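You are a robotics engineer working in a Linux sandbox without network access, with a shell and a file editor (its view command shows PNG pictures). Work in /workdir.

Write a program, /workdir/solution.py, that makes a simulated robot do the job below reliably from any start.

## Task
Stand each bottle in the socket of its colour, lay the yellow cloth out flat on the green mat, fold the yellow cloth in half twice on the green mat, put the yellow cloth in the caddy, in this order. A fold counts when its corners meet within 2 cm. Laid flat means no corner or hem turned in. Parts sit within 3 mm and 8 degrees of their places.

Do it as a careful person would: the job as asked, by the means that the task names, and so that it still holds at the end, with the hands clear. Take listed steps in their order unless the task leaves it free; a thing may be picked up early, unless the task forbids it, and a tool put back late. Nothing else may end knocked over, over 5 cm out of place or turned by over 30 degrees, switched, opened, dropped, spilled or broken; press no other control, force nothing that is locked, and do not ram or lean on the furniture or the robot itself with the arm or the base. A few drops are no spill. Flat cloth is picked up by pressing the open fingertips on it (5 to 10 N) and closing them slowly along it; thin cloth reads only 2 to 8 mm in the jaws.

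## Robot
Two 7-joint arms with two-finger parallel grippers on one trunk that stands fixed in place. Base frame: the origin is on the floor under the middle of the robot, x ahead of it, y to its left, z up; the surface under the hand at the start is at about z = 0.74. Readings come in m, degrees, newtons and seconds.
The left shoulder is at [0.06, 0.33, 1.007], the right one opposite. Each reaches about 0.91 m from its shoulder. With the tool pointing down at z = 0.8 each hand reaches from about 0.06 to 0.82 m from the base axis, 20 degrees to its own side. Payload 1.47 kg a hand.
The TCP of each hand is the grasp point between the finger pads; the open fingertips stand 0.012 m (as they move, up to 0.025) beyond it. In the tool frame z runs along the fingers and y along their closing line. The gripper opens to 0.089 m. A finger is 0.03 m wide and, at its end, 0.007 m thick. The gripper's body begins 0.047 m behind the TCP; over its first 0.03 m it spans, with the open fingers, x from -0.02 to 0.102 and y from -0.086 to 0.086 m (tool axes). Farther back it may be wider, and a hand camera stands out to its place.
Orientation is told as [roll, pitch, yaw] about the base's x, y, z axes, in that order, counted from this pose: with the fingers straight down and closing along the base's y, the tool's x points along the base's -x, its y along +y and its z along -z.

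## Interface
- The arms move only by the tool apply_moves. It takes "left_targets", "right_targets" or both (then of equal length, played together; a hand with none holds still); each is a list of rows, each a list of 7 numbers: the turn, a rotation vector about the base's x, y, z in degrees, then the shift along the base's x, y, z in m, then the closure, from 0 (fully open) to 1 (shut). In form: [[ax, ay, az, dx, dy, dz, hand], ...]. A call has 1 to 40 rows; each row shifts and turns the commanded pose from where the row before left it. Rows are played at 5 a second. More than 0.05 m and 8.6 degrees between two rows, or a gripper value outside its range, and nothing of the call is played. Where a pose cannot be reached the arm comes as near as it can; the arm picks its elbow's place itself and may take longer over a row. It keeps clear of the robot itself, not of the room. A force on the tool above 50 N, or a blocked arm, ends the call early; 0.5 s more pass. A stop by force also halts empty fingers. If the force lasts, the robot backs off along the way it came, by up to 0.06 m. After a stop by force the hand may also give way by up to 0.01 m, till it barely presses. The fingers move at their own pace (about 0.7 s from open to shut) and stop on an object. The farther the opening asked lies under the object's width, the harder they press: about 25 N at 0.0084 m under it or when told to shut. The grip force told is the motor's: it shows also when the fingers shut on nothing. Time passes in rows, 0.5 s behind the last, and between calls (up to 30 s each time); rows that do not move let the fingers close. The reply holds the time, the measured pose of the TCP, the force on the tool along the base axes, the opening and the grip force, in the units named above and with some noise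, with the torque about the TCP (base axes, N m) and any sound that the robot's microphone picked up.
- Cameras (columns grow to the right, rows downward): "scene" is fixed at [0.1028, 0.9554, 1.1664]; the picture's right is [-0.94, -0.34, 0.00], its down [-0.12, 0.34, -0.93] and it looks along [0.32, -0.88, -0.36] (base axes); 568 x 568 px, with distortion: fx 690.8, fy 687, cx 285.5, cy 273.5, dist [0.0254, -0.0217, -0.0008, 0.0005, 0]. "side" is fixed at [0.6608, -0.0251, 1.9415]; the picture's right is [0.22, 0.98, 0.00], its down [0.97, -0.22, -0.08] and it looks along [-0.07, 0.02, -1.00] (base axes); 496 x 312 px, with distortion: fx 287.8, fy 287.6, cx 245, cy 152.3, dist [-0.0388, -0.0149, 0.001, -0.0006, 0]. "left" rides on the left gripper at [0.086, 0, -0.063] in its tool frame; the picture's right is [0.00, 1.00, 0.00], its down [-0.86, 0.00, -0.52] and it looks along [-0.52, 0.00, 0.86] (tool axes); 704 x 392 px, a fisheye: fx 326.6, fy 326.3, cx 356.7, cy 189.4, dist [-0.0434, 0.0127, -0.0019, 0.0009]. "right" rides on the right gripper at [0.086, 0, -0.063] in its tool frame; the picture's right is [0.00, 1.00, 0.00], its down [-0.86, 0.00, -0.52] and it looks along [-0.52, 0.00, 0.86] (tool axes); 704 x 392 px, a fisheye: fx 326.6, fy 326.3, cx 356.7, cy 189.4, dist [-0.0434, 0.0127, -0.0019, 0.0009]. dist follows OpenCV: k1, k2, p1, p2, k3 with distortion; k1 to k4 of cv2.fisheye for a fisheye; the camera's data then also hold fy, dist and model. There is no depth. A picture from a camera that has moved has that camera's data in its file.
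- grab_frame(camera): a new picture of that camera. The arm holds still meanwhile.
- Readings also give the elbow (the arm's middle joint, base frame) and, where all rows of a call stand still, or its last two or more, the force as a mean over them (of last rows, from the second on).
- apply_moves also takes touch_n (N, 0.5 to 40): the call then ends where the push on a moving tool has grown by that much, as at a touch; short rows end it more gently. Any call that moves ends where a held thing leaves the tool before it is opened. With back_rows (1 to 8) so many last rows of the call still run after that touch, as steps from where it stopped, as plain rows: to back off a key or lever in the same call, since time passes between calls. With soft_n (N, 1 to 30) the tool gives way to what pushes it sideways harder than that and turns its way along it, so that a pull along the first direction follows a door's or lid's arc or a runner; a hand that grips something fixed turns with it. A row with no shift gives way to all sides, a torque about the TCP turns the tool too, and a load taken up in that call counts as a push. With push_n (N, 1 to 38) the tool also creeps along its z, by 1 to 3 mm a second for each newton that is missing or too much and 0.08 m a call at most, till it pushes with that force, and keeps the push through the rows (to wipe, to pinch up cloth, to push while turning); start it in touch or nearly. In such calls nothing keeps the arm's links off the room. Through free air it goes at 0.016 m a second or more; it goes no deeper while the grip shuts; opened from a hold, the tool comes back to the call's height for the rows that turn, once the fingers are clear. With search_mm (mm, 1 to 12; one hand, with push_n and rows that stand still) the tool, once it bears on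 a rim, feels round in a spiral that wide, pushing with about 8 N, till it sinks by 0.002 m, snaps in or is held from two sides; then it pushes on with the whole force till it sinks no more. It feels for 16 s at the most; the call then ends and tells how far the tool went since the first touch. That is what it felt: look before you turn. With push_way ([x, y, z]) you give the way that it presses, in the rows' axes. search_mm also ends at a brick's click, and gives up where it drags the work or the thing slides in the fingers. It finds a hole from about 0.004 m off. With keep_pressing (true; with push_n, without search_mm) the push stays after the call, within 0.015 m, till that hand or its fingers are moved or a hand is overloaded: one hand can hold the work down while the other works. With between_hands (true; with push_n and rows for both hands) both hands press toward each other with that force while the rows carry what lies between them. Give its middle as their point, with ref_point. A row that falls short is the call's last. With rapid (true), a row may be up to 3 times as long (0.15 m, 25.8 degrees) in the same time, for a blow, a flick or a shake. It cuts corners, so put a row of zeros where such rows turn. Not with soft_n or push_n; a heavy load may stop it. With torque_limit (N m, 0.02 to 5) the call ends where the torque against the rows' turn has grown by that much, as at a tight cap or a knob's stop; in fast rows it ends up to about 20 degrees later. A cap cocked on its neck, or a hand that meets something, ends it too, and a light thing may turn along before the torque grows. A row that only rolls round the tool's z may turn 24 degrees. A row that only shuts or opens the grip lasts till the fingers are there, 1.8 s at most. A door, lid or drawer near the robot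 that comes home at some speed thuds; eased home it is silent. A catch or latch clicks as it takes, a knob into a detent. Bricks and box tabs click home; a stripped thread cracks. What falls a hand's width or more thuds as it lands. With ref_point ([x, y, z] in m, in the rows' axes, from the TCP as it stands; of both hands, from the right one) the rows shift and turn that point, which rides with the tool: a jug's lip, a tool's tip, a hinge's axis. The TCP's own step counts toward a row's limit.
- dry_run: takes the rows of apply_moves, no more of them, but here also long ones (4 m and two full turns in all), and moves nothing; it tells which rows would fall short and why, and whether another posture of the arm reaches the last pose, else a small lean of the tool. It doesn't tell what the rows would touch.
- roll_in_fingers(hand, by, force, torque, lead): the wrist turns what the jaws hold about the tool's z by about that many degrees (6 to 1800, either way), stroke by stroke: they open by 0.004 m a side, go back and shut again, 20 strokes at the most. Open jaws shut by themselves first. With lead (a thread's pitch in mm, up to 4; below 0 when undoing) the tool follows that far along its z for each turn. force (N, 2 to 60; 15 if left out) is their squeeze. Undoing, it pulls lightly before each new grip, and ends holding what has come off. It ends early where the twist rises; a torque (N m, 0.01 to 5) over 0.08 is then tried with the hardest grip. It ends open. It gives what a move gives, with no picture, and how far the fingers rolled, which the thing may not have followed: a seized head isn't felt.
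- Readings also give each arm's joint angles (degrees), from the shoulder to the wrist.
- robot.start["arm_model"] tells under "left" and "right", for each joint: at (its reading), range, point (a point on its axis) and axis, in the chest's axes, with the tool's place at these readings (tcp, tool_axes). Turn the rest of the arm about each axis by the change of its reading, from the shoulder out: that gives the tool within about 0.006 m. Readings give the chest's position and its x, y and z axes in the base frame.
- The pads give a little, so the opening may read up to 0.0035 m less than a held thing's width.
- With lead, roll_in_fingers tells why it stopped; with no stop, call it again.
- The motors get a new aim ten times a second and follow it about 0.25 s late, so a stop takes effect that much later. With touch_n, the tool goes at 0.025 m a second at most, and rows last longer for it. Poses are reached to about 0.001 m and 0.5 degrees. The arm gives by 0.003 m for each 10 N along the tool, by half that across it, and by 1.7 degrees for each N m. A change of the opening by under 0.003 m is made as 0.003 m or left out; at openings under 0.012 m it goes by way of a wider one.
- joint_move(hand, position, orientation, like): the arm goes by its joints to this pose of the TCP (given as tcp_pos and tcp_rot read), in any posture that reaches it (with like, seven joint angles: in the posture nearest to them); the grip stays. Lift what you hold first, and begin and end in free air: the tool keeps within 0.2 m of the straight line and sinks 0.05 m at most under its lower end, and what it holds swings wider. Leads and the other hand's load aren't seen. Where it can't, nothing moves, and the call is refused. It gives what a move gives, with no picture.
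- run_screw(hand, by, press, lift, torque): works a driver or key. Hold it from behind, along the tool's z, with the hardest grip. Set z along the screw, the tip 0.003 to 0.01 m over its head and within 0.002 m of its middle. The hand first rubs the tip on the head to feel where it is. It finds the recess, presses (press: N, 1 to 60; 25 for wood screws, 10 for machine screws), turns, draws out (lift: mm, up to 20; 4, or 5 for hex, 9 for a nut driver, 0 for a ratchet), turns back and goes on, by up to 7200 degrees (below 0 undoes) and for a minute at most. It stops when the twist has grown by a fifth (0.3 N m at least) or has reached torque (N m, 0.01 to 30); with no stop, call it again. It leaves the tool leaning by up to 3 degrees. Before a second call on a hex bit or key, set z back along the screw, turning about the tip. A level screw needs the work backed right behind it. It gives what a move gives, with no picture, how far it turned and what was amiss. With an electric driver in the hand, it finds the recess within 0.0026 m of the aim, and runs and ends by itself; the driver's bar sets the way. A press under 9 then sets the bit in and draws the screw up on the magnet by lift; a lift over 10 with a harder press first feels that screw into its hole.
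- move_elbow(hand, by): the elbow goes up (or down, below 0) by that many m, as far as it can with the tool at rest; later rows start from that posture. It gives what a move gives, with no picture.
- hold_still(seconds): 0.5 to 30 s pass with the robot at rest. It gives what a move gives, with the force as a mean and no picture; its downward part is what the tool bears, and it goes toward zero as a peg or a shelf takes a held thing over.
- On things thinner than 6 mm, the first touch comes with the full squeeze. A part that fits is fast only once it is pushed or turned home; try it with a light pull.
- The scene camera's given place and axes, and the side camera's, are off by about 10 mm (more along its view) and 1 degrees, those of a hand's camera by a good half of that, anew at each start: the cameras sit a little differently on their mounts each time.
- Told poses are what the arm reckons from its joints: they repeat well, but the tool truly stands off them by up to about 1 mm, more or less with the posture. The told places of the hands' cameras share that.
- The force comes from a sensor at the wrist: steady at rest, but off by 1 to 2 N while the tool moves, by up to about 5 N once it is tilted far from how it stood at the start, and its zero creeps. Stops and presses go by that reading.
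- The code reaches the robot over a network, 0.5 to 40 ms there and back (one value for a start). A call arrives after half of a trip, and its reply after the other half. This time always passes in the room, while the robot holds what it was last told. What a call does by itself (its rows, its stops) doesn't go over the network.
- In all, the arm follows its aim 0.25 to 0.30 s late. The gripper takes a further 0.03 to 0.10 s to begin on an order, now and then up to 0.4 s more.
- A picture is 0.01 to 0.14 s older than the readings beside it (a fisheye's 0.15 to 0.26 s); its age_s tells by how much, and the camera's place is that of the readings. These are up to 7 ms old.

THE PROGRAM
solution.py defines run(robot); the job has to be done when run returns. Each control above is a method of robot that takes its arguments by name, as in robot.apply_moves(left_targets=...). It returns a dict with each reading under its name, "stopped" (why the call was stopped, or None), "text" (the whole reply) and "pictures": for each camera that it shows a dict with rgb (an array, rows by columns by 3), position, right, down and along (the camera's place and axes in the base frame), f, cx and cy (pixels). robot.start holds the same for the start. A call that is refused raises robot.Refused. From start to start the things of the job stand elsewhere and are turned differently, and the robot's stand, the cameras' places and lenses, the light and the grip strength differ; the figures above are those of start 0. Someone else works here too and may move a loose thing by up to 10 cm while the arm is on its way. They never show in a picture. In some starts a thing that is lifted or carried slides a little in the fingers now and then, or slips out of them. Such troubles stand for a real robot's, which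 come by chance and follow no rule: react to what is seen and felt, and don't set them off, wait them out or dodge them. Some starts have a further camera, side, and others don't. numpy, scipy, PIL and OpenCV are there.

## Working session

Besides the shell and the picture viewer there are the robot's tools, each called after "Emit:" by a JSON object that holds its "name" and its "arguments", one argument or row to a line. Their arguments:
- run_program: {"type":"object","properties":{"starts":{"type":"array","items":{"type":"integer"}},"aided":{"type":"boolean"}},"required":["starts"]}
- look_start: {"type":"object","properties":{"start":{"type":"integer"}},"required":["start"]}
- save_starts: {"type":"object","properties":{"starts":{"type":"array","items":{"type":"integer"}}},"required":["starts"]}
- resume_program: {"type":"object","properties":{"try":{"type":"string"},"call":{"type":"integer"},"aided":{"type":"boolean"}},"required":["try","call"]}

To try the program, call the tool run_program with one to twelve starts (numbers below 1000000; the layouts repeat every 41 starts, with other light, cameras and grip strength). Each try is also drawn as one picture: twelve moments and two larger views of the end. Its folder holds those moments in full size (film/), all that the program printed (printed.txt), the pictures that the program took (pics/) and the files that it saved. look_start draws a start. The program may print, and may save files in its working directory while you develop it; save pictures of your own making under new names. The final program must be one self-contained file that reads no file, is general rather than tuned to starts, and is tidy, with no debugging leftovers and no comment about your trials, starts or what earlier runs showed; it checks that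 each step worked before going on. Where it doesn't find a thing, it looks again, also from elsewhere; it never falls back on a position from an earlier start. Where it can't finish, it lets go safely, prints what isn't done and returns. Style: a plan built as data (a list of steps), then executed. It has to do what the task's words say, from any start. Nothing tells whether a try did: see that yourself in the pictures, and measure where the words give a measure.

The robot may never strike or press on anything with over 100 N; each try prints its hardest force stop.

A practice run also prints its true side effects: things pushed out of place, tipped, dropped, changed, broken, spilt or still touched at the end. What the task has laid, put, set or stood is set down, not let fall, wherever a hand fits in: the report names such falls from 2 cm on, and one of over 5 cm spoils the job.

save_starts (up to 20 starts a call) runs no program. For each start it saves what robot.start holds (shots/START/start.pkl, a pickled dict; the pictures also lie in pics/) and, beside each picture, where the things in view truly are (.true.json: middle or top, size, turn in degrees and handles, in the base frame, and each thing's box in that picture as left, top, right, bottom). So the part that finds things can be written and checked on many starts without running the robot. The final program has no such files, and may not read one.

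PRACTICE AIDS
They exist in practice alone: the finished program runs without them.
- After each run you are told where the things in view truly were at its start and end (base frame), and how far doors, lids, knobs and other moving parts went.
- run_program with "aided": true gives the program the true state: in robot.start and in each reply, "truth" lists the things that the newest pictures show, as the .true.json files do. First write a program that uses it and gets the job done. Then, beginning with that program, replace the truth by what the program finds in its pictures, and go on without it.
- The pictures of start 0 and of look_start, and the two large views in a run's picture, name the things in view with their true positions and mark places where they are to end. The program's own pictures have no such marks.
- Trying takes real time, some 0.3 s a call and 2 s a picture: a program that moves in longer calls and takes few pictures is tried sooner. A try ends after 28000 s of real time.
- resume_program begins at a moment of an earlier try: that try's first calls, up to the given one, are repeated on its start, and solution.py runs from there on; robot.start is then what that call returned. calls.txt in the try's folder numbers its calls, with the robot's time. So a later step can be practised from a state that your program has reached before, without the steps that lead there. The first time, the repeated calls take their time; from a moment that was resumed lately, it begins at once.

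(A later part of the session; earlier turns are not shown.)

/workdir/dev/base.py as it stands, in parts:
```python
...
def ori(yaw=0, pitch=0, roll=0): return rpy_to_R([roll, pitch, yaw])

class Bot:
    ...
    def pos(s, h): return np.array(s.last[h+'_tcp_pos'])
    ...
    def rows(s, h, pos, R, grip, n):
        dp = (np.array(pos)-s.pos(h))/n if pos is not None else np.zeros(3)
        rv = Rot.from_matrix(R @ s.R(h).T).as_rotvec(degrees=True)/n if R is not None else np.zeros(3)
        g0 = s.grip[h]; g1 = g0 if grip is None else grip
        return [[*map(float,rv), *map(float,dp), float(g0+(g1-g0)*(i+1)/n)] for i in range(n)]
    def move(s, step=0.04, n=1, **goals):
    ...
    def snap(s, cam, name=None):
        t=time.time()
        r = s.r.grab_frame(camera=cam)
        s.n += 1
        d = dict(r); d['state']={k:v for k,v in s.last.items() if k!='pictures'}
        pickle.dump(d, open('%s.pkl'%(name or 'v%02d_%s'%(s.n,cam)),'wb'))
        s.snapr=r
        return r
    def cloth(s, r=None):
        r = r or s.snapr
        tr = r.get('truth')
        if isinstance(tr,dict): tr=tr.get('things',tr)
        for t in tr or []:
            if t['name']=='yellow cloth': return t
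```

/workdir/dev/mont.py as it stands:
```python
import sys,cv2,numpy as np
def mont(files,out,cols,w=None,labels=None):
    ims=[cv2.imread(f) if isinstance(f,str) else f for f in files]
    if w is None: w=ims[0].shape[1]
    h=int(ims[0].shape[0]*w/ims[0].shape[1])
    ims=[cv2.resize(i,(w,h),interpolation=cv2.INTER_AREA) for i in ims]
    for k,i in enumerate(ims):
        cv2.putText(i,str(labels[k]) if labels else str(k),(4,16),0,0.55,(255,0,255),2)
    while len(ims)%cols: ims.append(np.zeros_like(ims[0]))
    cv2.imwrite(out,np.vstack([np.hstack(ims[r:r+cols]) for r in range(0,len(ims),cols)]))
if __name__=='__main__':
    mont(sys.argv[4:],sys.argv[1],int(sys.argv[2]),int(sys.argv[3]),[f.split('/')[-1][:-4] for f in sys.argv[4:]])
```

View /workdir/dev/m1.png

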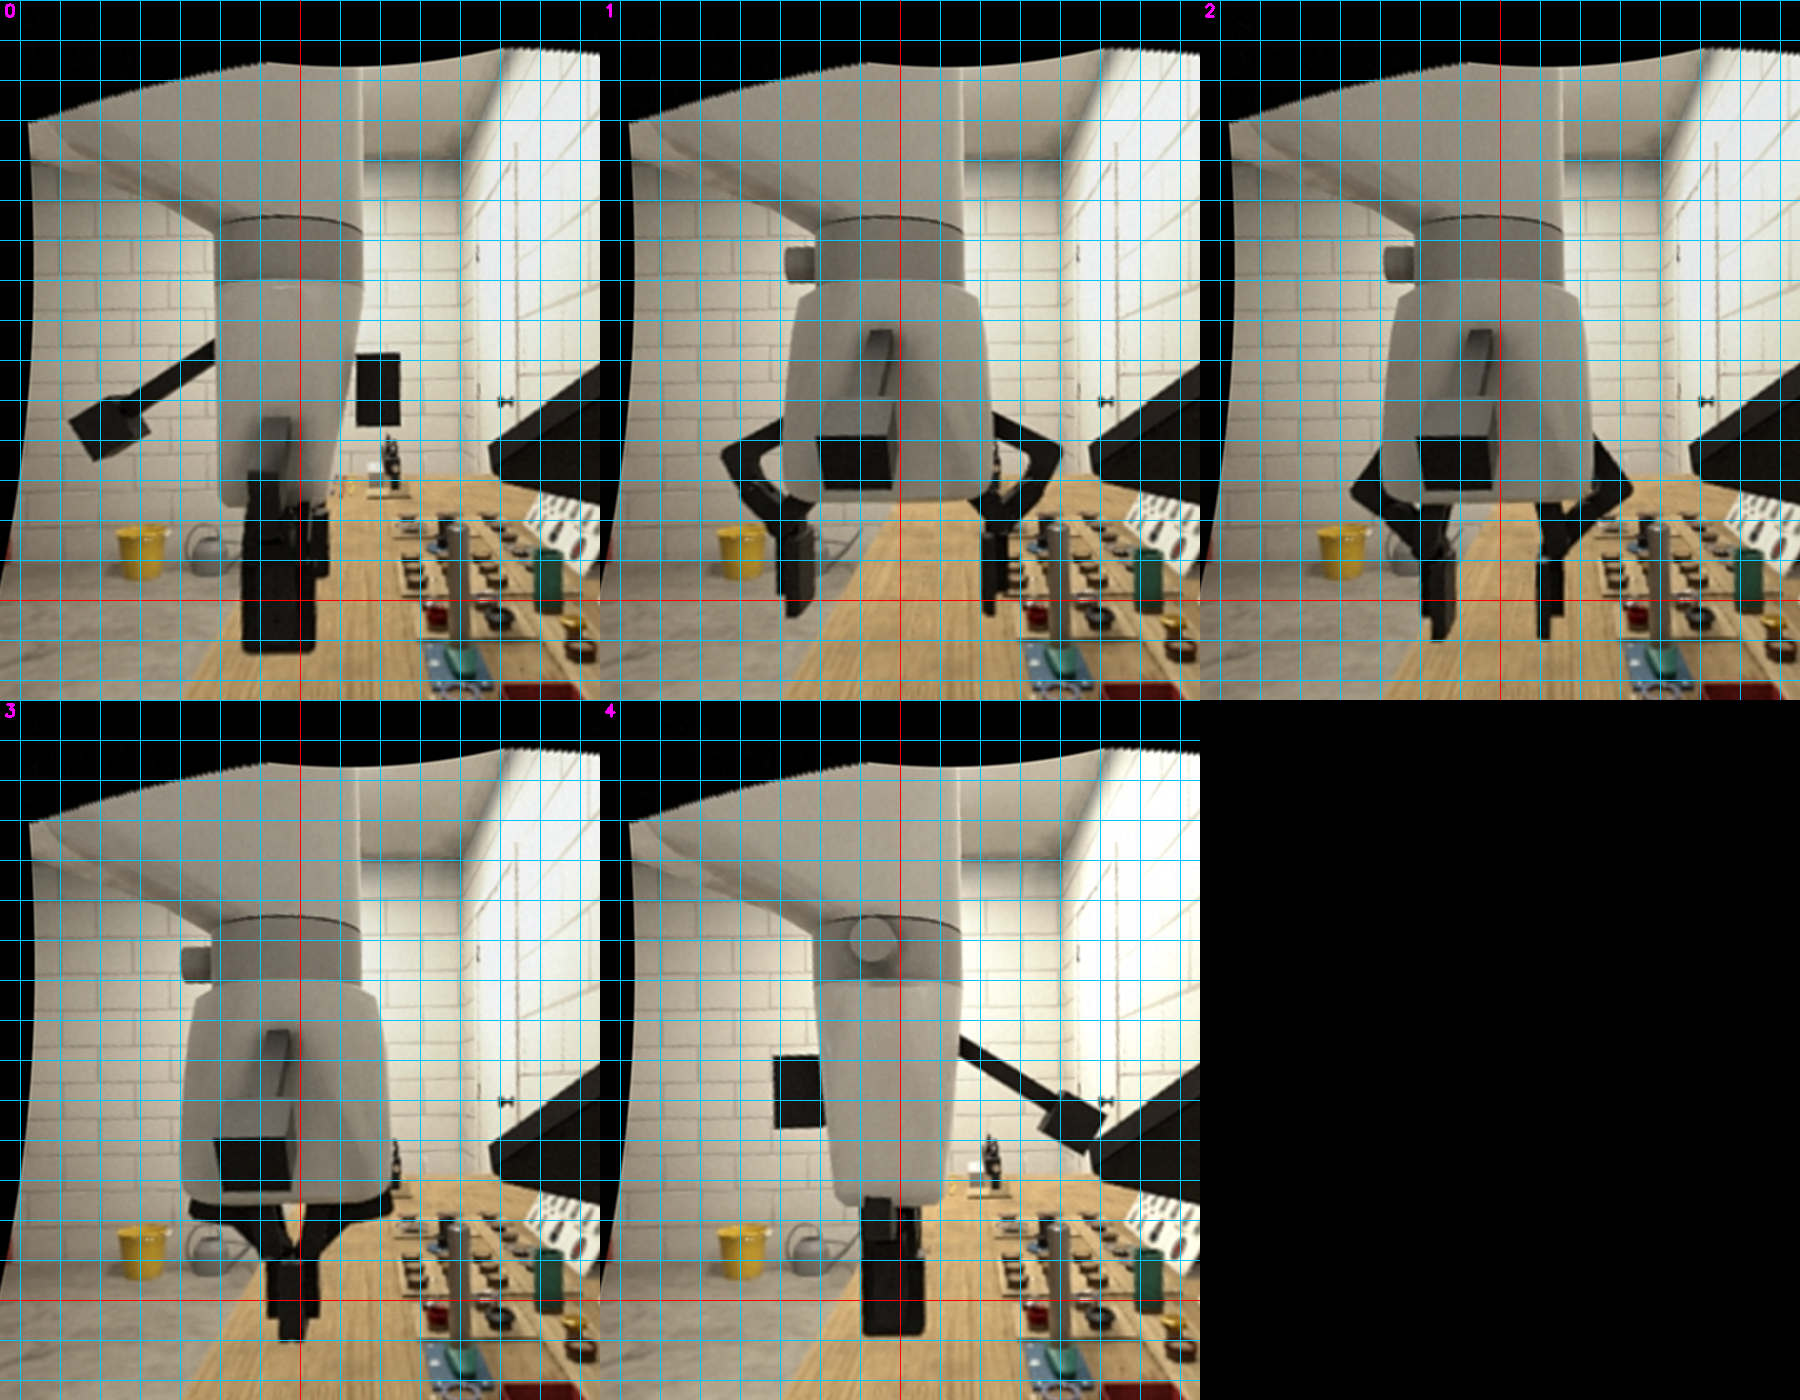

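```bash
cd /workdir; cat >> dev/base.py <<'E'

SH={'left':np.array([0.06,0.33,1.007]),'right':np.array([0.06,-0.33,1.007])}
TZ=0.74
def unit(v): v=np.asarray(v,float); return v/np.linalg.norm(v)
def span(h,p,R):
    z=R[:,2]; f=np.asarray(p)-0.247*z-SH[h]
    d=unit(f)+np.array([0,0,-0.2]); u=unit(d-z*(d@z))
    return np.linalg.norm(f-0.076*u)
def tipoff(gap): return float(np.interp(gap,[0,0.02,0.045,0.0664,0.089],[0.0247,0.0252,0.0236,0.0198,0.012]))
def leaned(h,tip,yaw,off=0.025,lim=0.632,way=None):
    """pose with the fingertips at tip, leaning outward as little as the reach needs"""
    tip=np.array(tip,float)
    o=unit((tip-SH[h])*[1,1,0]) if way is None else unit([*way,0]); ax=np.cross([0,0,-1],o)
    for t in range(0,60,1):
        R=Rot.from_rotvec(ax*np.radians(t)).as_matrix()@ori(yaw)
        p=tip-off*R[:,2]
        if span(h,p,R)<lim: break
    return p,R
def path(b,goals,step=0.03,turn=7.5,**opts):
    """goals: hand -> list of (pos,R[,grip]) way points, equal in number"""
    cur={h:(b.pos(h),b.R(h),b.grip[h]) for h in goals}; rows={h:[] for h in goals}
    for i in range(len(next(iter(goals.values())))):
        n=1; d={}
        for h,w in goals.items():
            p,R=w[i][:2]; g=w[i][2] if len(w[i])>2 else cur[h][2]
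            d[h]=(np.array(p)-cur[h][0],Rot.from_matrix(R@cur[h][1].T).as_rotvec(degrees=True),cur[h][2],g)
            n=max(n,int(np.ceil(np.linalg.norm(d[h][0])/step)),int(np.ceil(np.linalg.norm(d[h][1])/turn)))
            cur[h]=(np.array(p),R,g)
        for h,(dp,rv,g0,g1) in d.items():
            rows[h]+=[[*map(float,rv/n),*map(float,dp/n),float(g0+(g1-g0)*(k+1)/n)] for k in range(n)]
    N=len(next(iter(rows.values())))
    for i in range(0,N,40):
        t=time.time()
        b.last=b.r.apply_moves(**{h+'_targets':r[i:i+40] for h,r in rows.items()},**opts)
        if b.last['stopped']: break
    for h in goals: b.grip[h]=cur[h][2]
    s=b
    print('path n',N,'t',s.last['time_s'],'real %.1f'%(time.time()-t),*[(h,s.last[h+'_tcp_pos'],s.last[h+'_tcp_rot'],'F',s.last[h+'_force'],'gap',s.last[h+'_finger_gap'],s.last[h+'_finger_force']) for h in goals])
    for l in s.last['text'].split('\n'):
        if not any(l.startswith(x) for x in ('time_s','left_','right_','chest','stops so','hardest press','left joints allow','right joints allow')): print('   >>',l[:200])
def pinch(b,h,xy,yaw,gap=0.04,n=6,push=7,way=None,up=0.06):
    g=1-gap/0.089
    p,R=leaned(h,[xy[0],xy[1],TZ],yaw,tipoff(gap),way=way)
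    low=0.015*abs(R[2,0])+(gap/2+0.007)*abs(R[2,1])
    p=p+[0,0,low]
    path(b,{h:[(p+[0,0,up],R,g),(p+[0,0,0.008],R,g)]},step=0.04)
    b.move(**{h:(p-[0,0,0.01],R)},step=0.004,touch_n=3)
    b.move(**{h:(None,None,1.0)},n=n,push_n=push,push_way=[0,0,-1])
def oc(b,cam='side'):
    b.snap(cam); c=b.cloth()
    if c: print('CLOTH',c['own_corners'],c['lies_open'],c['top_z']); return np.array(c['own_corners'])
E
cat > dev/t4.py <<'E'
def run(robot):
    b=Bot(robot)
    # hem point about 7 cm from the corner
    pinch(b,'left',[0.452,0.402],90,0.04)
    path(b,{'left':[leaned('left',[0.45,0.38,0.85],90),leaned('left',[0.42,0.3,1.17],90)]})
    c=oc(b,'scene'); low=c[np.argmin(c[:,2])]; L=1.17-low[2]; print('L',L)
    y0=0.22
    path(b,{'left':[leaned('left',[0.37,y0-0.02,TZ+L+0.03],90),leaned('left',[0.37,y0+0.05,TZ+L-0.03],90),leaned('left',[0.37,y0+0.25,TZ+L-0.17],90)]},step=0.025)
    c=oc(b,'scene'); C=c[np.argmin(c[:,1])]
    path(b,{'right':[leaned('right',[0.38,0.0,0.98],0),leaned('right',[C[0]+0.0,C[1]-0.0,0.92],0)]},step=0.045)
    b.snap('right')
    pinch(b,'right',C[:2]+[0,0.012],0,0.04)
    b.snap('right')
    path(b,{'right':[leaned('right',[0.40,0.22,1.05],0)],'left':[leaned('left',[0.40,0.5,1.05],90)]})
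    oc(b,'scene')
    b.move(left=leaned('left',[0.40,0.66,1.05],90),step=0.005,touch_n=3)
    oc(b,'scene')
    d=b.pos('left')[1]-0.22-0.005
    path(b,{'right':[leaned('right',[0.55,0.22,1.03],0),leaned('right',[0.33,0.22,0.78],0),leaned('right',[0.31,0.22,0.755],0)],'left':[leaned('left',[0.55,0.22+d,1.03],90),leaned('left',[0.33,0.22+d,0.78],90),leaned('left',[0.31,0.22+d,0.755],90)]})
    oc(b,'side'); oc(b,'scene')
    b.move(left=(None,None,0.6),n=2)
    path(b,{'left':[leaned('left',[0.33,0.22+d,0.9],90),leaned('left',[0.45,0.45,0.98],90)]},step=0.045)
    oc(b,'left'); oc(b,'side')
E
cat dev/base.py dev/t4.py > solution.py; cat > dev/last.sh <<'E'
#!/bin/bash
# montage of the last run's own pictures
R=${1:-$(ls -d /workdir/runs/* | tail -1)}; cols=${2:-3}
cd /workdir; python3 - <<P
import sys,glob,cv2,numpy as np; sys.path.insert(0,'dev')
from mont import mont
fs=[f for f in sorted(glob.glob('$R/pics/*.png')) if not f.split('/')[-1].startswith('000')]
ims=[]
for f in fs:
    i=cv2.imread(f); s=min(640/i.shape[1],440/i.shape[0]); i=cv2.resize(i,None,fx=s,fy=s,interpolation=cv2.INTER_AREA); o=np.zeros((440,640,3),np.uint8); o[:i.shape[0],:i.shape[1]]=i[:440,:640]; ims.append(o)
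mont(ims,'dev/m1.png',$cols,labels=[f.split('/')[-1][:-4] for f in fs])
P
E
chmod +x dev/last.sh
```

```text
(no output)
```

Emit:
{"name": "run_program", "arguments": {
  "starts": [1],
  "aided": true
}}

```text
start 1: the program ran to its end; ended at 50 s after 25 calls; force stops 0; side effects: none; picture: runs/007_start1/film.png
truly, at the start (base frame, m): bike wash bottle middle [0.368, -0.117, 0.803], turned -110.0 degrees; wet lube bottle middle [0.36, -0.039, 0.799], turned -97.0 degrees; chain cleaner bottle middle [0.37, 0.035, 0.798], turned -84.0 degrees; dry lube bottle middle [0.472, 0.037, 0.799], turned -70.0 degrees; frame polish bottle middle [0.465, -0.035, 0.794], turned -70.0 degrees; tyre sealant bottle middle [0.474, -0.115, 0.801], turned -70.0 degrees; yellow cloth middle [0.503, 0.299, 0.76], its own corners [[0.525, 0.154, 0.741], [0.514, 0.3, 0.741], [0.388, 0.401, 0.741], [0.598, 0.312, 0.741]], 30% lying open; green mat top [0.56, 0.125, 0.74], turned -90.0 degrees; caddy top [0.425, -0.041, 0.744], turned -90.0 degrees; folded red jersey middle [0.455, -0.375, 0.771], turned -89.0 degrees; care caddy middle [0.46, -0.075, 0.755], turned -90.0 degrees; folded red jersey middle [0.465, -0.37, 0.75], turned -91.0 degrees
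truly, at the end (base frame, m): bike wash bottle middle [0.368, -0.117, 0.803], turned -110.0 degrees; wet lube bottle middle [0.36, -0.039, 0.799], turned -97.0 degrees; chain cleaner bottle middle [0.37, 0.035, 0.798], turned -84.0 degrees; dry lube bottle middle [0.472, 0.037, 0.799], turned -70.0 degrees; frame polish bottle middle [0.465, -0.035, 0.794], turned -70.0 degrees; tyre sealant bottle middle [0.474, -0.115, 0.801], turned -70.0 degrees; yellow cloth middle [0.458, 0.628, 0.757], its own corners [[0.446, 0.596, 0.741], [0.524, 0.654, 0.743], [0.326, 0.692, 0.741], [0.518, 0.696, 0.741]], 31% lying open; green mat top [0.56, 0.125, 0.74], turned -90.0 degrees; caddy top [0.425, -0.041, 0.744], turned -90.0 degrees; new bearing middle [0.588, 0.613, 0.762], turned -90.0 degrees; care caddy middle [0.46, -0.075, 0.755], turned -90.0 degrees; scrap tin middle [0.675, 0.575, 0.754], turned -90.0 degrees; red junior jersey middle [0.773, 0.35, 0.772], its own corners (two of the hem, then the upper outer ends) [[0.694, 0.345, 0.741], [0.766, 0.354, 0.741], [0.822, 0.251, 0.741], [0.718, 0.426, 0.741]], the middle of its top edge [0.857, 0.327, 0.745], 21% lying open; short black stem middle [0.78, 0.623, 0.778], turned 0.0 degrees
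, 0.877], [0.315, 0.379, 0.741]] 0.26 0.94
path n 12 t 19.6 real 5.4 ('right', [0.4207, 0.2205, 0.9449], [0.1, 0.1, -0.2], 'F', [-0.1, 0.2, -0.1], 'gap', 0.0889, 0.0)
path n 6 t 21.4 real 2.8 ('right', [0.4205, 0.2328, 0.7725], [0.0, -0.2, 0.4], 'F', [0.0, 0.6, 0.8], 'gap', 0.0405, 0.0)
move n 5 t 22.6 real 2.1 stop stopped in row 3 (right hand): the force on the tool changed by as much as was asked; the commanded pose now lies on the row's line, as far along as the tool got pics [] ('right', [0.4197, 0.2318, 0.7675], [0.0, -0.1, 0.3], 'F', [-0.4, 0.0, 0.5], 'gap', 0.0405, 0.4)
   >> stopped in row 3 (right hand): the force on the tool changed by as much as was asked; the commanded pose now lies on the row's line, as far along as the tool got
move n 6 t 29.9 real 13.7 stop None pics [] ('right', [0.4204, 0.2331, 0.7673], [0.2, -0.1, 0.1], 'F', [-1.2, -0.2, 7.2], 'gap', 0.0, 14.8)
path n 11 t 31.3 real 2.9 ('right', [0.415, 0.2283, 0.8346], [0.9, -0.7, 0.1], 'F', [-0.8, 0.1, 0.9], 'gap', 0.0, 14.9) ('left', [0.3766, 0.4771, 0.9878], [0.0, 0.1, 90.0], 'F', [0.1, 0.1, -0.4], 'gap', 0.0009, 20.1)
   >> stopped in row 3 (right hand): the held thing left the tool; the commanded pose is now the measured one
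CLOTH [[0.424, 0.233, 0.741], [0.346, 0.343, 0.761], [0.372, 0.49, 0.904], [0.298, 0.413, 0.741]] 0.24 0.967
move n 41 t 40.6 real 1.6 stop None pics [] ('left', [0.4015, 0.6618, 1.0742], [0.0, 0.1, 90.1], 'F', [0.1, -0.2, -0.8], 'gap', 0.0009, 20.6)
CLOTH [[0.418, 0.541, 0.741], [0.363, 0.621, 0.803], [0.396, 0.674, 0.991], [0.366, 0.676, 0.784]] 0.11 1.053
path n 23 t 45.8 real 12.3 ('right', [0.3098, 0.2196, 0.7802], [0.1, -0.4, 0.0], 'F', [-0.4, 0.0, 0.0], 'gap', 0.0, 14.5) ('left', [0.3102, 0.656, 0.7805], [0.1, 0.1, 90.0], 'F', [0.2, -0.2, -0.3], 'gap', 0.0011, 20.6)
CLOTH [[0.446, 0.596, 0.741], [0.524, 0.654, 0.743], [0.331, 0.689, 0.747], [0.518, 0.696, 0.741]] 0.31 0.791
CLOTH [[0.446, 0.596, 0.741], [0.524, 0.654, 0.743], [0.331, 0.689, 0.747], [0.518, 0.696, 0.741]] 0.31 0.791
move n 2 t 47.3 real 2.4 stop None pics [] ('left', [0.3102, 0.656, 0.7806], [0.0, 0.1, 90.0], 'F', [0.2, -0.1, -0.5], 'gap', 0.0352, 0.0)
path n 10 t 49.8 real 3.1 ('left', [0.4502, 0.4496, 1.0044], [0.1, -0.2, 90.0], 'F', [0.3, 0.5, -0.5], 'gap', 0.0352, 0.0)
CLOTH [[0.446, 0.596, 0.741], [0.524, 0.654, 0.743], [0.326, 0.692, 0.741], [0.518, 0.696, 0.741]] 0.31 0.79
CLOTH [[0.446, 0.596, 0.741], [0.524, 0.654, 0.743], [0.326, 0.692, 0.741], [0.518, 0.696, 0.741]] 0.31 0.79
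```

```bash
cd /workdir; R=$(ls -d runs/* | tail -1); cut -c1-260 $R/printed.txt | head -22; dev/last.sh
```

```text
path n 14 t 3.4 real 2.6 ('left', [0.4521, 0.4027, 0.7715], [0.1, -0.1, 89.8], 'F', [0.1, 0.2, 0.1], 'gap', 0.04, 0.1)
move n 5 t 4.7 real 2.6 stop stopped in row 4 (left hand): the force on the tool changed by as much as was asked; the commanded pose now lies on the row's line, as far along as the tool got pics [] ('left', [0.4527, 0.4023, 0.7657], [0.0, -0.1, 89.9], 'F', [0.
   >> stopped in row 4 (left hand): the force on the tool changed by as much as was asked; the commanded pose now lies on the row's line, as far along as the tool got
move n 6 t 8.3 real 7.6 stop None pics [] ('left', [0.4531, 0.4023, 0.7659], [-0.1, -0.2, 90.2], 'F', [-2.0, -0.3, 6.8], 'gap', 0.0011, 21.1)
path n 16 t 12.2 real 13.6 ('left', [0.4195, 0.2991, 1.1929], [0.0, 0.4, 89.7], 'F', [-0.1, -0.3, -0.2], 'gap', 0.0009, 20.4)
CLOTH [[0.479, 0.315, 0.803], [0.393, 0.223, 0.926], [0.411, 0.314, 1.11], [0.383, 0.293, 0.899]] 0.12 1.172
L 0.3669999999999999
path n 19 t 16.6 real 8.9 ('left', [0.3694, 0.4707, 0.9619], [0.1, 0.1, 90.0], 'F', [0.4, -0.3, 0.1], 'gap', 0.0009, 20.5)
CLOTH [[0.42, 0.22, 0.741], [0.358, 0.319, 0.751], [0.364, 0.484, 0.877], [0.315, 0.379, 0.741]] 0.26 0.94
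path n 12 t 19.6 real 5.4 ('right', [0.4207, 0.2205, 0.9449], [0.1, 0.1, -0.2], 'F', [-0.1, 0.2, -0.1], 'gap', 0.0889, 0.0)
path n 6 t 21.4 real 2.8 ('right', [0.4205, 0.2328, 0.7725], [0.0, -0.2, 0.4], 'F', [0.0, 0.6, 0.8], 'gap', 0.0405, 0.0)
move n 5 t 22.6 real 2.1 stop stopped in row 3 (right hand): the force on the tool changed by as much as was asked; the commanded pose now lies on the row's line, as far along as the tool got pics [] ('right', [0.4197, 0.2318, 0.7675], [0.0, -0.1, 0.3], 'F', [
   >> stopped in row 3 (right hand): the force on the tool changed by as much as was asked; the commanded pose now lies on the row's line, as far along as the tool got
move n 6 t 29.9 real 13.7 stop None pics [] ('right', [0.4204, 0.2331, 0.7673], [0.2, -0.1, 0.1], 'F', [-1.2, -0.2, 7.2], 'gap', 0.0, 14.8)
path n 11 t 31.3 real 2.9 ('right', [0.415, 0.2283, 0.8346], [0.9, -0.7, 0.1], 'F', [-0.8, 0.1, 0.9], 'gap', 0.0, 14.9) ('left', [0.3766, 0.4771, 0.9878], [0.0, 0.1, 90.0], 'F', [0.1, 0.1, -0.4], 'gap', 0.0009, 20.1)
   >> stopped in row 3 (right hand): the held thing left the tool; the commanded pose is now the measured one
CLOTH [[0.424, 0.233, 0.741], [0.346, 0.343, 0.761], [0.372, 0.49, 0.904], [0.298, 0.413, 0.741]] 0.24 0.967
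move n 41 t 40.6 real 1.6 stop None pics [] ('left', [0.4015, 0.6618, 1.0742], [0.0, 0.1, 90.1], 'F', [0.1, -0.2, -0.8], 'gap', 0.0009, 20.6)
CLOTH [[0.418, 0.541, 0.741], [0.363, 0.621, 0.803], [0.396, 0.674, 0.991], [0.366, 0.676, 0.784]] 0.11 1.053
path n 23 t 45.8 real 12.3 ('right', [0.3098, 0.2196, 0.7802], [0.1, -0.4, 0.0], 'F', [-0.4, 0.0, 0.0], 'gap', 0.0, 14.5) ('left', [0.3102, 0.656, 0.7805], [0.1, 0.1, 90.0], 'F', [0.2, -0.2, -0.3], 'gap', 0.0011, 20.6)
CLOTH [[0.446, 0.596, 0.741], [0.524, 0.654, 0.743], [0.331, 0.689, 0.747], [0.518, 0.696, 0.741]] 0.31 0.791
CLOTH [[0.446, 0.596, 0.741], [0.524, 0.654, 0.743], [0.331, 0.689, 0.747], [0.518, 0.696, 0.741]] 0.31 0.791
```

View /workdir/dev/m1.png

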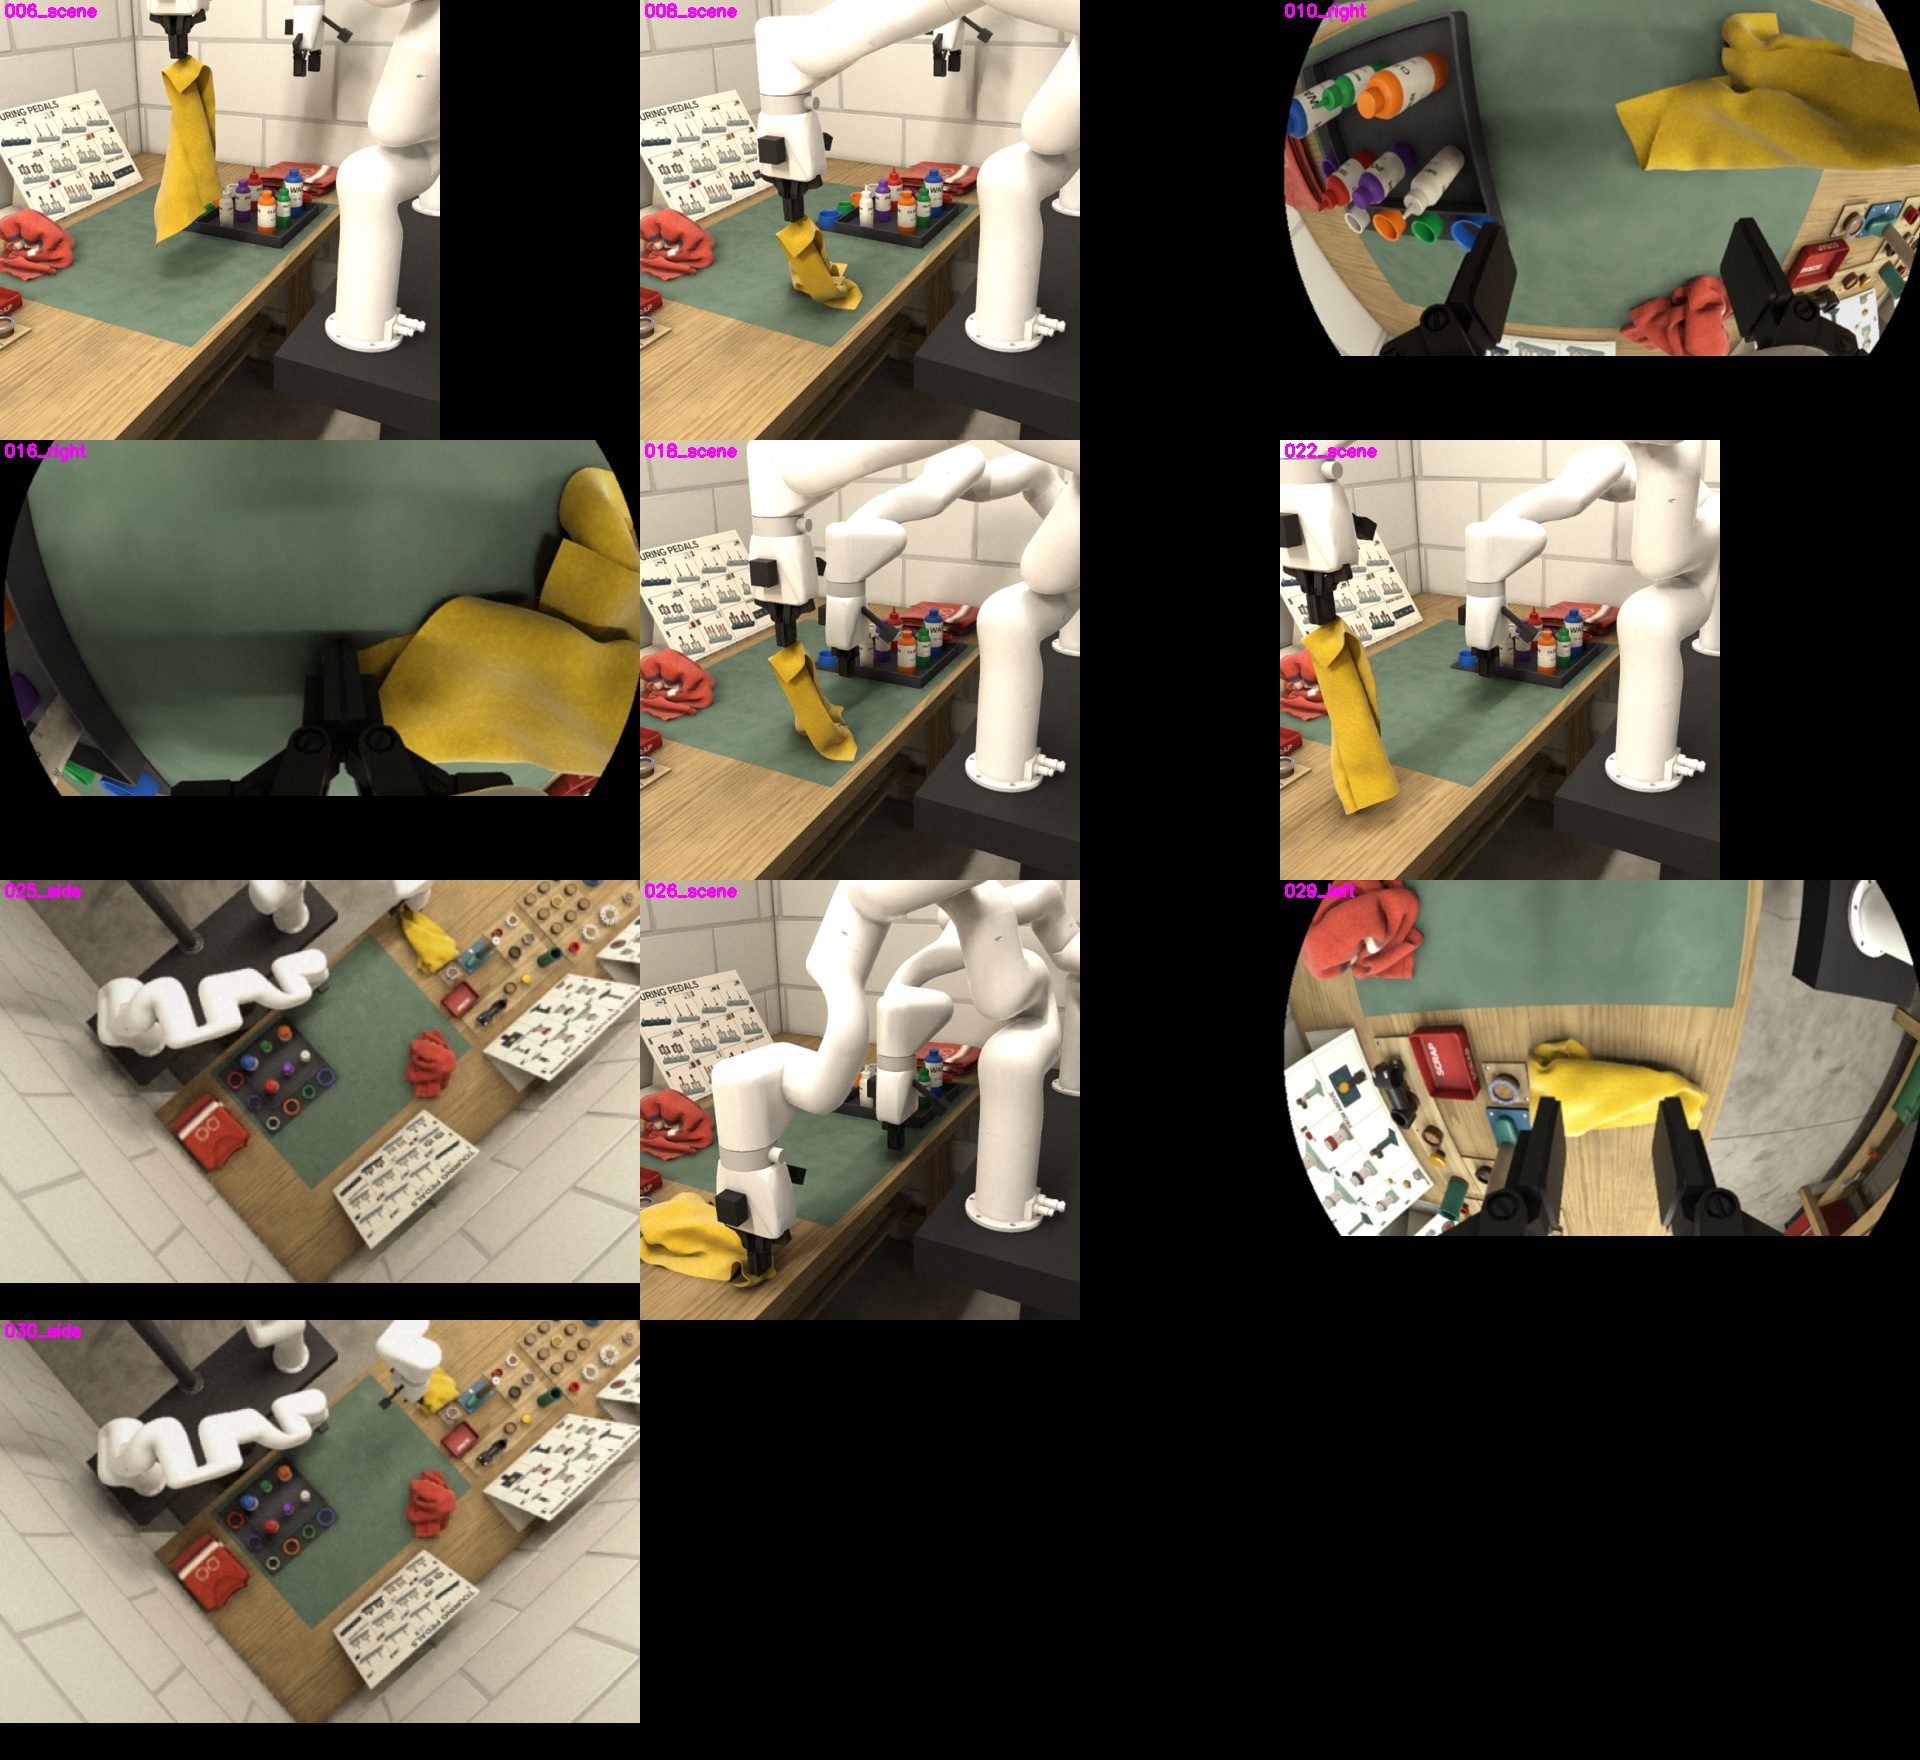

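```bash
cd /workdir; cat runs/007_start1/calls.txt | tr '\n' ';'; cat > dev/t5.py <<'E'
def run(robot):
    b=Bot(robot)
    b.grip['left']=1.0
    C=np.array([0.42,0.22])
    pinch(b,'right',C[:2]+[0.012,0.028],-20,0.05)
    print(b.last['text'])
    b.snap('right')
    path(b,{'right':[leaned('right',[0.40,0.22,1.05],0)],'left':[leaned('left',[0.40,0.5,1.05],90)]})
    oc(b,'scene')
    b.move(left=leaned('left',[0.40,0.66,1.05],90),step=0.005,touch_n=3)
    oc(b,'scene')
    d=b.pos('left')[1]-0.22-0.005
    path(b,{'right':[leaned('right',[0.53,0.22,1.03],0),leaned('right',[0.33,0.22,0.78],0),leaned('right',[0.31,0.22,0.755],0)],'left':[leaned('left',[0.53,0.22+d,1.03],90),leaned('left',[0.33,0.22+d,0.78],90),leaned('left',[0.31,0.22+d,0.755],90)]})
    oc(b,'side'); oc(b,'scene')
    b.move(left=(None,None,0.6),n=2)
    path(b,{'left':[leaned('left',[0.33,0.22+d,0.9],90),leaned('left',[0.45,0.40,0.98],90)]},step=0.045)
    oc(b,'left'); oc(b,'side')
E
cat dev/base.py dev/t5.py > solution.py
```

```text
1 3.4 s apply_moves;2 4.7 s apply_moves;3 8.3 s apply_moves;4 12.2 s apply_moves;5 12.2 s grab_frame;6 16.6 s apply_moves;7 16.6 s grab_frame;8 19.6 s apply_moves;9 19.6 s grab_frame;10 21.4 s apply_moves;11 22.6 s apply_moves;12 29.9 s apply_moves;13 30.0 s grab_frame;14 31.3 s apply_moves;15 31.3 s grab_frame;16 39.9 s apply_moves;17 40.6 s apply_moves;18 40.7 s grab_frame;19 45.8 s apply_moves;20 45.9 s grab_frame;21 45.9 s grab_frame;22 47.3 s apply_moves;23 49.8 s apply_moves;24 49.8 s grab_frame;25 49.9 s grab_frame;
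```

Emit:
{"name": "resume_program", "arguments": {
  "try": "runs/007_start1",
  "call": 8,
  "aided": true
}}

```text
start 1: the program ran to its end; ended at 49 s after 15 calls; force stops 0; side effects: none; picture: runs/008_start1/film.png
truly, at the start (base frame, m): bike wash bottle middle [0.368, -0.117, 0.803], turned -110.0 degrees; wet lube bottle middle [0.36, -0.039, 0.799], turned -97.0 degrees; chain cleaner bottle middle [0.37, 0.035, 0.798], turned -84.0 degrees; dry lube bottle middle [0.472, 0.037, 0.799], turned -70.0 degrees; frame polish bottle middle [0.465, -0.035, 0.794], turned -70.0 degrees; tyre sealant bottle middle [0.474, -0.115, 0.801], turned -70.0 degrees; yellow cloth middle [0.503, 0.299, 0.76], its own corners [[0.525, 0.154, 0.741], [0.514, 0.3, 0.741], [0.388, 0.401, 0.741], [0.598, 0.312, 0.741]], 30% lying open; green mat top [0.56, 0.125, 0.74], turned -90.0 degrees; caddy top [0.425, -0.041, 0.744], turned -90.0 degrees; folded red jersey middle [0.455, -0.375, 0.771], turned -89.0 degrees; care caddy middle [0.46, -0.075, 0.755], turned -90.0 degrees; folded red jersey middle [0.465, -0.37, 0.75], turned -91.0 degrees
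truly, at the end (base frame, m): bike wash bottle middle [0.368, -0.117, 0.803], turned -110.0 degrees; wet lube bottle middle [0.36, -0.039, 0.799], turned -97.0 degrees; chain cleaner bottle middle [0.37, 0.035, 0.798], turned -84.0 degrees; dry lube bottle middle [0.472, 0.037, 0.799], turned -70.0 degrees; frame polish bottle middle [0.465, -0.035, 0.794], turned -70.0 degrees; tyre sealant bottle middle [0.474, -0.115, 0.801], turned -70.0 degrees; yellow cloth middle [0.457, 0.629, 0.757], its own corners [[0.442, 0.587, 0.741], [0.503, 0.639, 0.744], [0.353, 0.67, 0.743], [0.504, 0.686, 0.741]], 26% lying open; green mat top [0.56, 0.125, 0.74], turned -90.0 degrees; caddy top [0.425, -0.041, 0.744], turned -90.0 degrees; care caddy middle [0.46, -0.075, 0.755], turned -90.0 degrees; new bearing middle [0.588, 0.613, 0.762], turned -90.0 degrees; scrap tin middle [0.675, 0.575, 0.754], turned -90.0 degrees; red junior jersey middle [0.773, 0.35, 0.772], its own corners (two of the hem, then the upper outer ends) [[0.694, 0.345, 0.741], [0.766, 0.354, 0.741], [0.822, 0.251, 0.741], [0.718, 0.426, 0.741]], the middle of its top edge [0.857, 0.327, 0.745], 21% lying open
ol got
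move n 6 t 29.9 real 13.0 stop None pics [] ('right', [0.4336, 0.2496, 0.768], [0.2, -0.2, -19.7], 'F', [-0.4, 0.6, 7.5], 'gap', 0.0, 14.5)
time_s: 29.9
left_tcp_pos: [0.3691, 0.4702, 0.962]
left_tcp_rot: [0.0, 0.1, 90.0]
left_force: [-0.1, -0.2, -0.3]
left_mean force: [-0.06, -0.25, -0.37]
left_moment: [0.02, -0.02, 0.01]
left_finger_gap: 0.0009
left_finger_force: 20.8
left_joint angles: [13.1, -30.3, -33.1, 141.4, -17.5, 65.8, -98.9]
left_elbow: [-0.0399, 0.3831, 1.2821]
right_tcp_pos: [0.4336, 0.2496, 0.768]
right_tcp_rot: [0.2, -0.2, -19.7]
right_force: [-0.4, 0.6, 7.5]
right_mean force: [-0.12, 1.05, 6.82]
right_moment: [0.0, -0.08, 0.01]
right_finger_gap: 0.0
right_finger_force: 14.5
right_joint angles: [49.8, 58.9, 13.2, 61.3, -13.1, 60.8, -97.2]
right_elbow: [0.2301, -0.1099, 1.1138]
right joints allow a turn about the tool's z of: [290.0, -90.0]
chest position: [-0.0, -0.0001, 1.0069]
chest axes: [[1.0, 0.0, 0.0001], [0.0, 1.0, 0.0001], [-0.0001, -0.0001, 1.0]]
path n 11 t 33.0 real 6.3 ('right', [0.3969, 0.2157, 1.0693], [4.2, -2.5, -0.3], 'F', [-0.7, 0.6, -0.2], 'gap', 0.0, 14.3) ('left', [0.4001, 0.5003, 1.0753], [0.0, 0.0, 90.1], 'F', [-0.2, 0.1, -0.7], 'gap', 0.0009, 19.9)
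CLOTH [[0.417, 0.398, 0.741], [0.362, 0.451, 0.805], [0.393, 0.515, 0.993], [0.355, 0.505, 0.785]] 0.11 1.054
move n 32 t 40.0 real 10.7 stop None pics [] ('left', [0.4002, 0.6605, 1.0752], [0.1, 0.1, 90.0], 'F', [0.1, 0.1, -0.3], 'gap', 0.0009, 20.3)
CLOTH [[0.422, 0.546, 0.741], [0.362, 0.619, 0.805], [0.392, 0.676, 0.993], [0.357, 0.672, 0.786]] 0.12 1.054
path n 18 t 44.2 real 10.0 ('right', [0.3092, 0.2202, 0.7806], [-0.1, 0.0, -0.2], 'F', [-0.7, 0.3, 0.0], 'gap', 0.0, 14.3) ('left', [0.3095, 0.6545, 0.7804], [-0.1, -0.1, 90.0], 'F', [0.3, 0.0, 0.0], 'gap', 0.0011, 20.6)
CLOTH [[0.442, 0.587, 0.741], [0.503, 0.639, 0.745], [0.351, 0.67, 0.748], [0.504, 0.686, 0.741]] 0.26 0.796
CLOTH [[0.442, 0.587, 0.741], [0.503, 0.639, 0.745], [0.351, 0.67, 0.748], [0.504, 0.686, 0.741]] 0.26 0.796
move n 2 t 45.6 real 2.3 stop None pics [] ('left', [0.3102, 0.6548, 0.7805], [-0.1, -0.1, 90.0], 'F', [-0.1, -0.2, -0.3], 'gap', 0.0352, 0.0)
path n 11 t 49.1 real 2.8 ('left', [0.4497, 0.4012, 1.0047], [-0.1, -0.1, 90.0], 'F', [-0.1, 0.0, -0.2], 'gap', 0.0352, 0.0)
CLOTH [[0.442, 0.587, 0.741], [0.503, 0.639, 0.744], [0.353, 0.67, 0.743], [0.504, 0.686, 0.741]] 0.26 0.794
CLOTH [[0.442, 0.587, 0.741], [0.503, 0.639, 0.744], [0.353, 0.67, 0.743], [0.504, 0.686, 0.741]] 0.26 0.794
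```

```bash
cd /workdir; R=$(ls -d runs/* | tail -1); cut -c1-330 $R/printed.txt | head -36; dev/last.sh
```

```text
path n 6 t 21.4 real 2.8 ('right', [0.432, 0.2485, 0.7715], [0.0, -0.2, -19.7], 'F', [-0.5, 0.5, 1.0], 'gap', 0.0495, 0.1)
move n 5 t 22.6 real 1.9 stop stopped in row 3 (right hand): the force on the tool changed by as much as was asked; the commanded pose now lies on the row's line, as far along as the tool got pics [] ('right', [0.432, 0.2481, 0.7669], [0.1, -0.2, -19.7], 'F', [-0.6, 0.5, 0.8], 'gap', 0.0495, 0.5)
   >> stopped in row 3 (right hand): the force on the tool changed by as much as was asked; the commanded pose now lies on the row's line, as far along as the tool got
move n 6 t 29.9 real 13.0 stop None pics [] ('right', [0.4336, 0.2496, 0.768], [0.2, -0.2, -19.7], 'F', [-0.4, 0.6, 7.5], 'gap', 0.0, 14.5)
time_s: 29.9
left_tcp_pos: [0.3691, 0.4702, 0.962]
left_tcp_rot: [0.0, 0.1, 90.0]
left_force: [-0.1, -0.2, -0.3]
left_mean force: [-0.06, -0.25, -0.37]
left_moment: [0.02, -0.02, 0.01]
left_finger_gap: 0.0009
left_finger_force: 20.8
left_joint angles: [13.1, -30.3, -33.1, 141.4, -17.5, 65.8, -98.9]
left_elbow: [-0.0399, 0.3831, 1.2821]
right_tcp_pos: [0.4336, 0.2496, 0.768]
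right_tcp_rot: [0.2, -0.2, -19.7]
right_force: [-0.4, 0.6, 7.5]
right_mean force: [-0.12, 1.05, 6.82]
right_moment: [0.0, -0.08, 0.01]
right_finger_gap: 0.0
right_finger_force: 14.5
right_joint angles: [49.8, 58.9, 13.2, 61.3, -13.1, 60.8, -97.2]
right_elbow: [0.2301, -0.1099, 1.1138]
right joints allow a turn about the tool's z of: [290.0, -90.0]
chest position: [-0.0, -0.0001, 1.0069]
chest axes: [[1.0, 0.0, 0.0001], [0.0, 1.0, 0.0001], [-0.0001, -0.0001, 1.0]]
path n 11 t 33.0 real 6.3 ('right', [0.3969, 0.2157, 1.0693], [4.2, -2.5, -0.3], 'F', [-0.7, 0.6, -0.2], 'gap', 0.0, 14.3) ('left', [0.4001, 0.5003, 1.0753], [0.0, 0.0, 90.1], 'F', [-0.2, 0.1, -0.7], 'gap', 0.0009, 19.9)
CLOTH [[0.417, 0.398, 0.741], [0.362, 0.451, 0.805], [0.393, 0.515, 0.993], [0.355, 0.505, 0.785]] 0.11 1.054
move n 32 t 40.0 real 10.7 stop None pics [] ('left', [0.4002, 0.6605, 1.0752], [0.1, 0.1, 90.0], 'F', [0.1, 0.1, -0.3], 'gap', 0.0009, 20.3)
CLOTH [[0.422, 0.546, 0.741], [0.362, 0.619, 0.805], [0.392, 0.676, 0.993], [0.357, 0.672, 0.786]] 0.12 1.054
path n 18 t 44.2 real 10.0 ('right', [0.3092, 0.2202, 0.7806], [-0.1, 0.0, -0.2], 'F', [-0.7, 0.3, 0.0], 'gap', 0.0, 14.3) ('left', [0.3095, 0.6545, 0.7804], [-0.1, -0.1, 90.0], 'F', [0.3, 0.0, 0.0], 'gap', 0.0011, 20.6)
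CLOTH [[0.442, 0.587, 0.741], [0.503, 0.639, 0.745], [0.351, 0.67, 0.748], [0.504, 0.686, 0.741]] 0.26 0.796
CLOTH [[0.442, 0.587, 0.741], [0.503, 0.639, 0.745], [0.351, 0.67, 0.748], [0.504, 0.686, 0.741]] 0.26 0.796
move n 2 t 45.6 real 2.3 stop None pics [] ('left', [0.3102, 0.6548, 0.7805], [-0.1, -0.1, 90.0], 'F', [-0.1, -0.2, -0.3], 'gap', 0.0352, 0.0)
path n 11 t 49.1 real 2.8 ('left', [0.4497, 0.4012, 1.0047], [-0.1, -0.1, 90.0], 'F', [-0.1, 0.0, -0.2], 'gap', 0.0352, 0.0)
CLOTH [[0.442, 0.587, 0.741], [0.503, 0.639, 0.744], [0.353, 0.67, 0.743], [0.504, 0.686, 0.741]] 0.26 0.794
```

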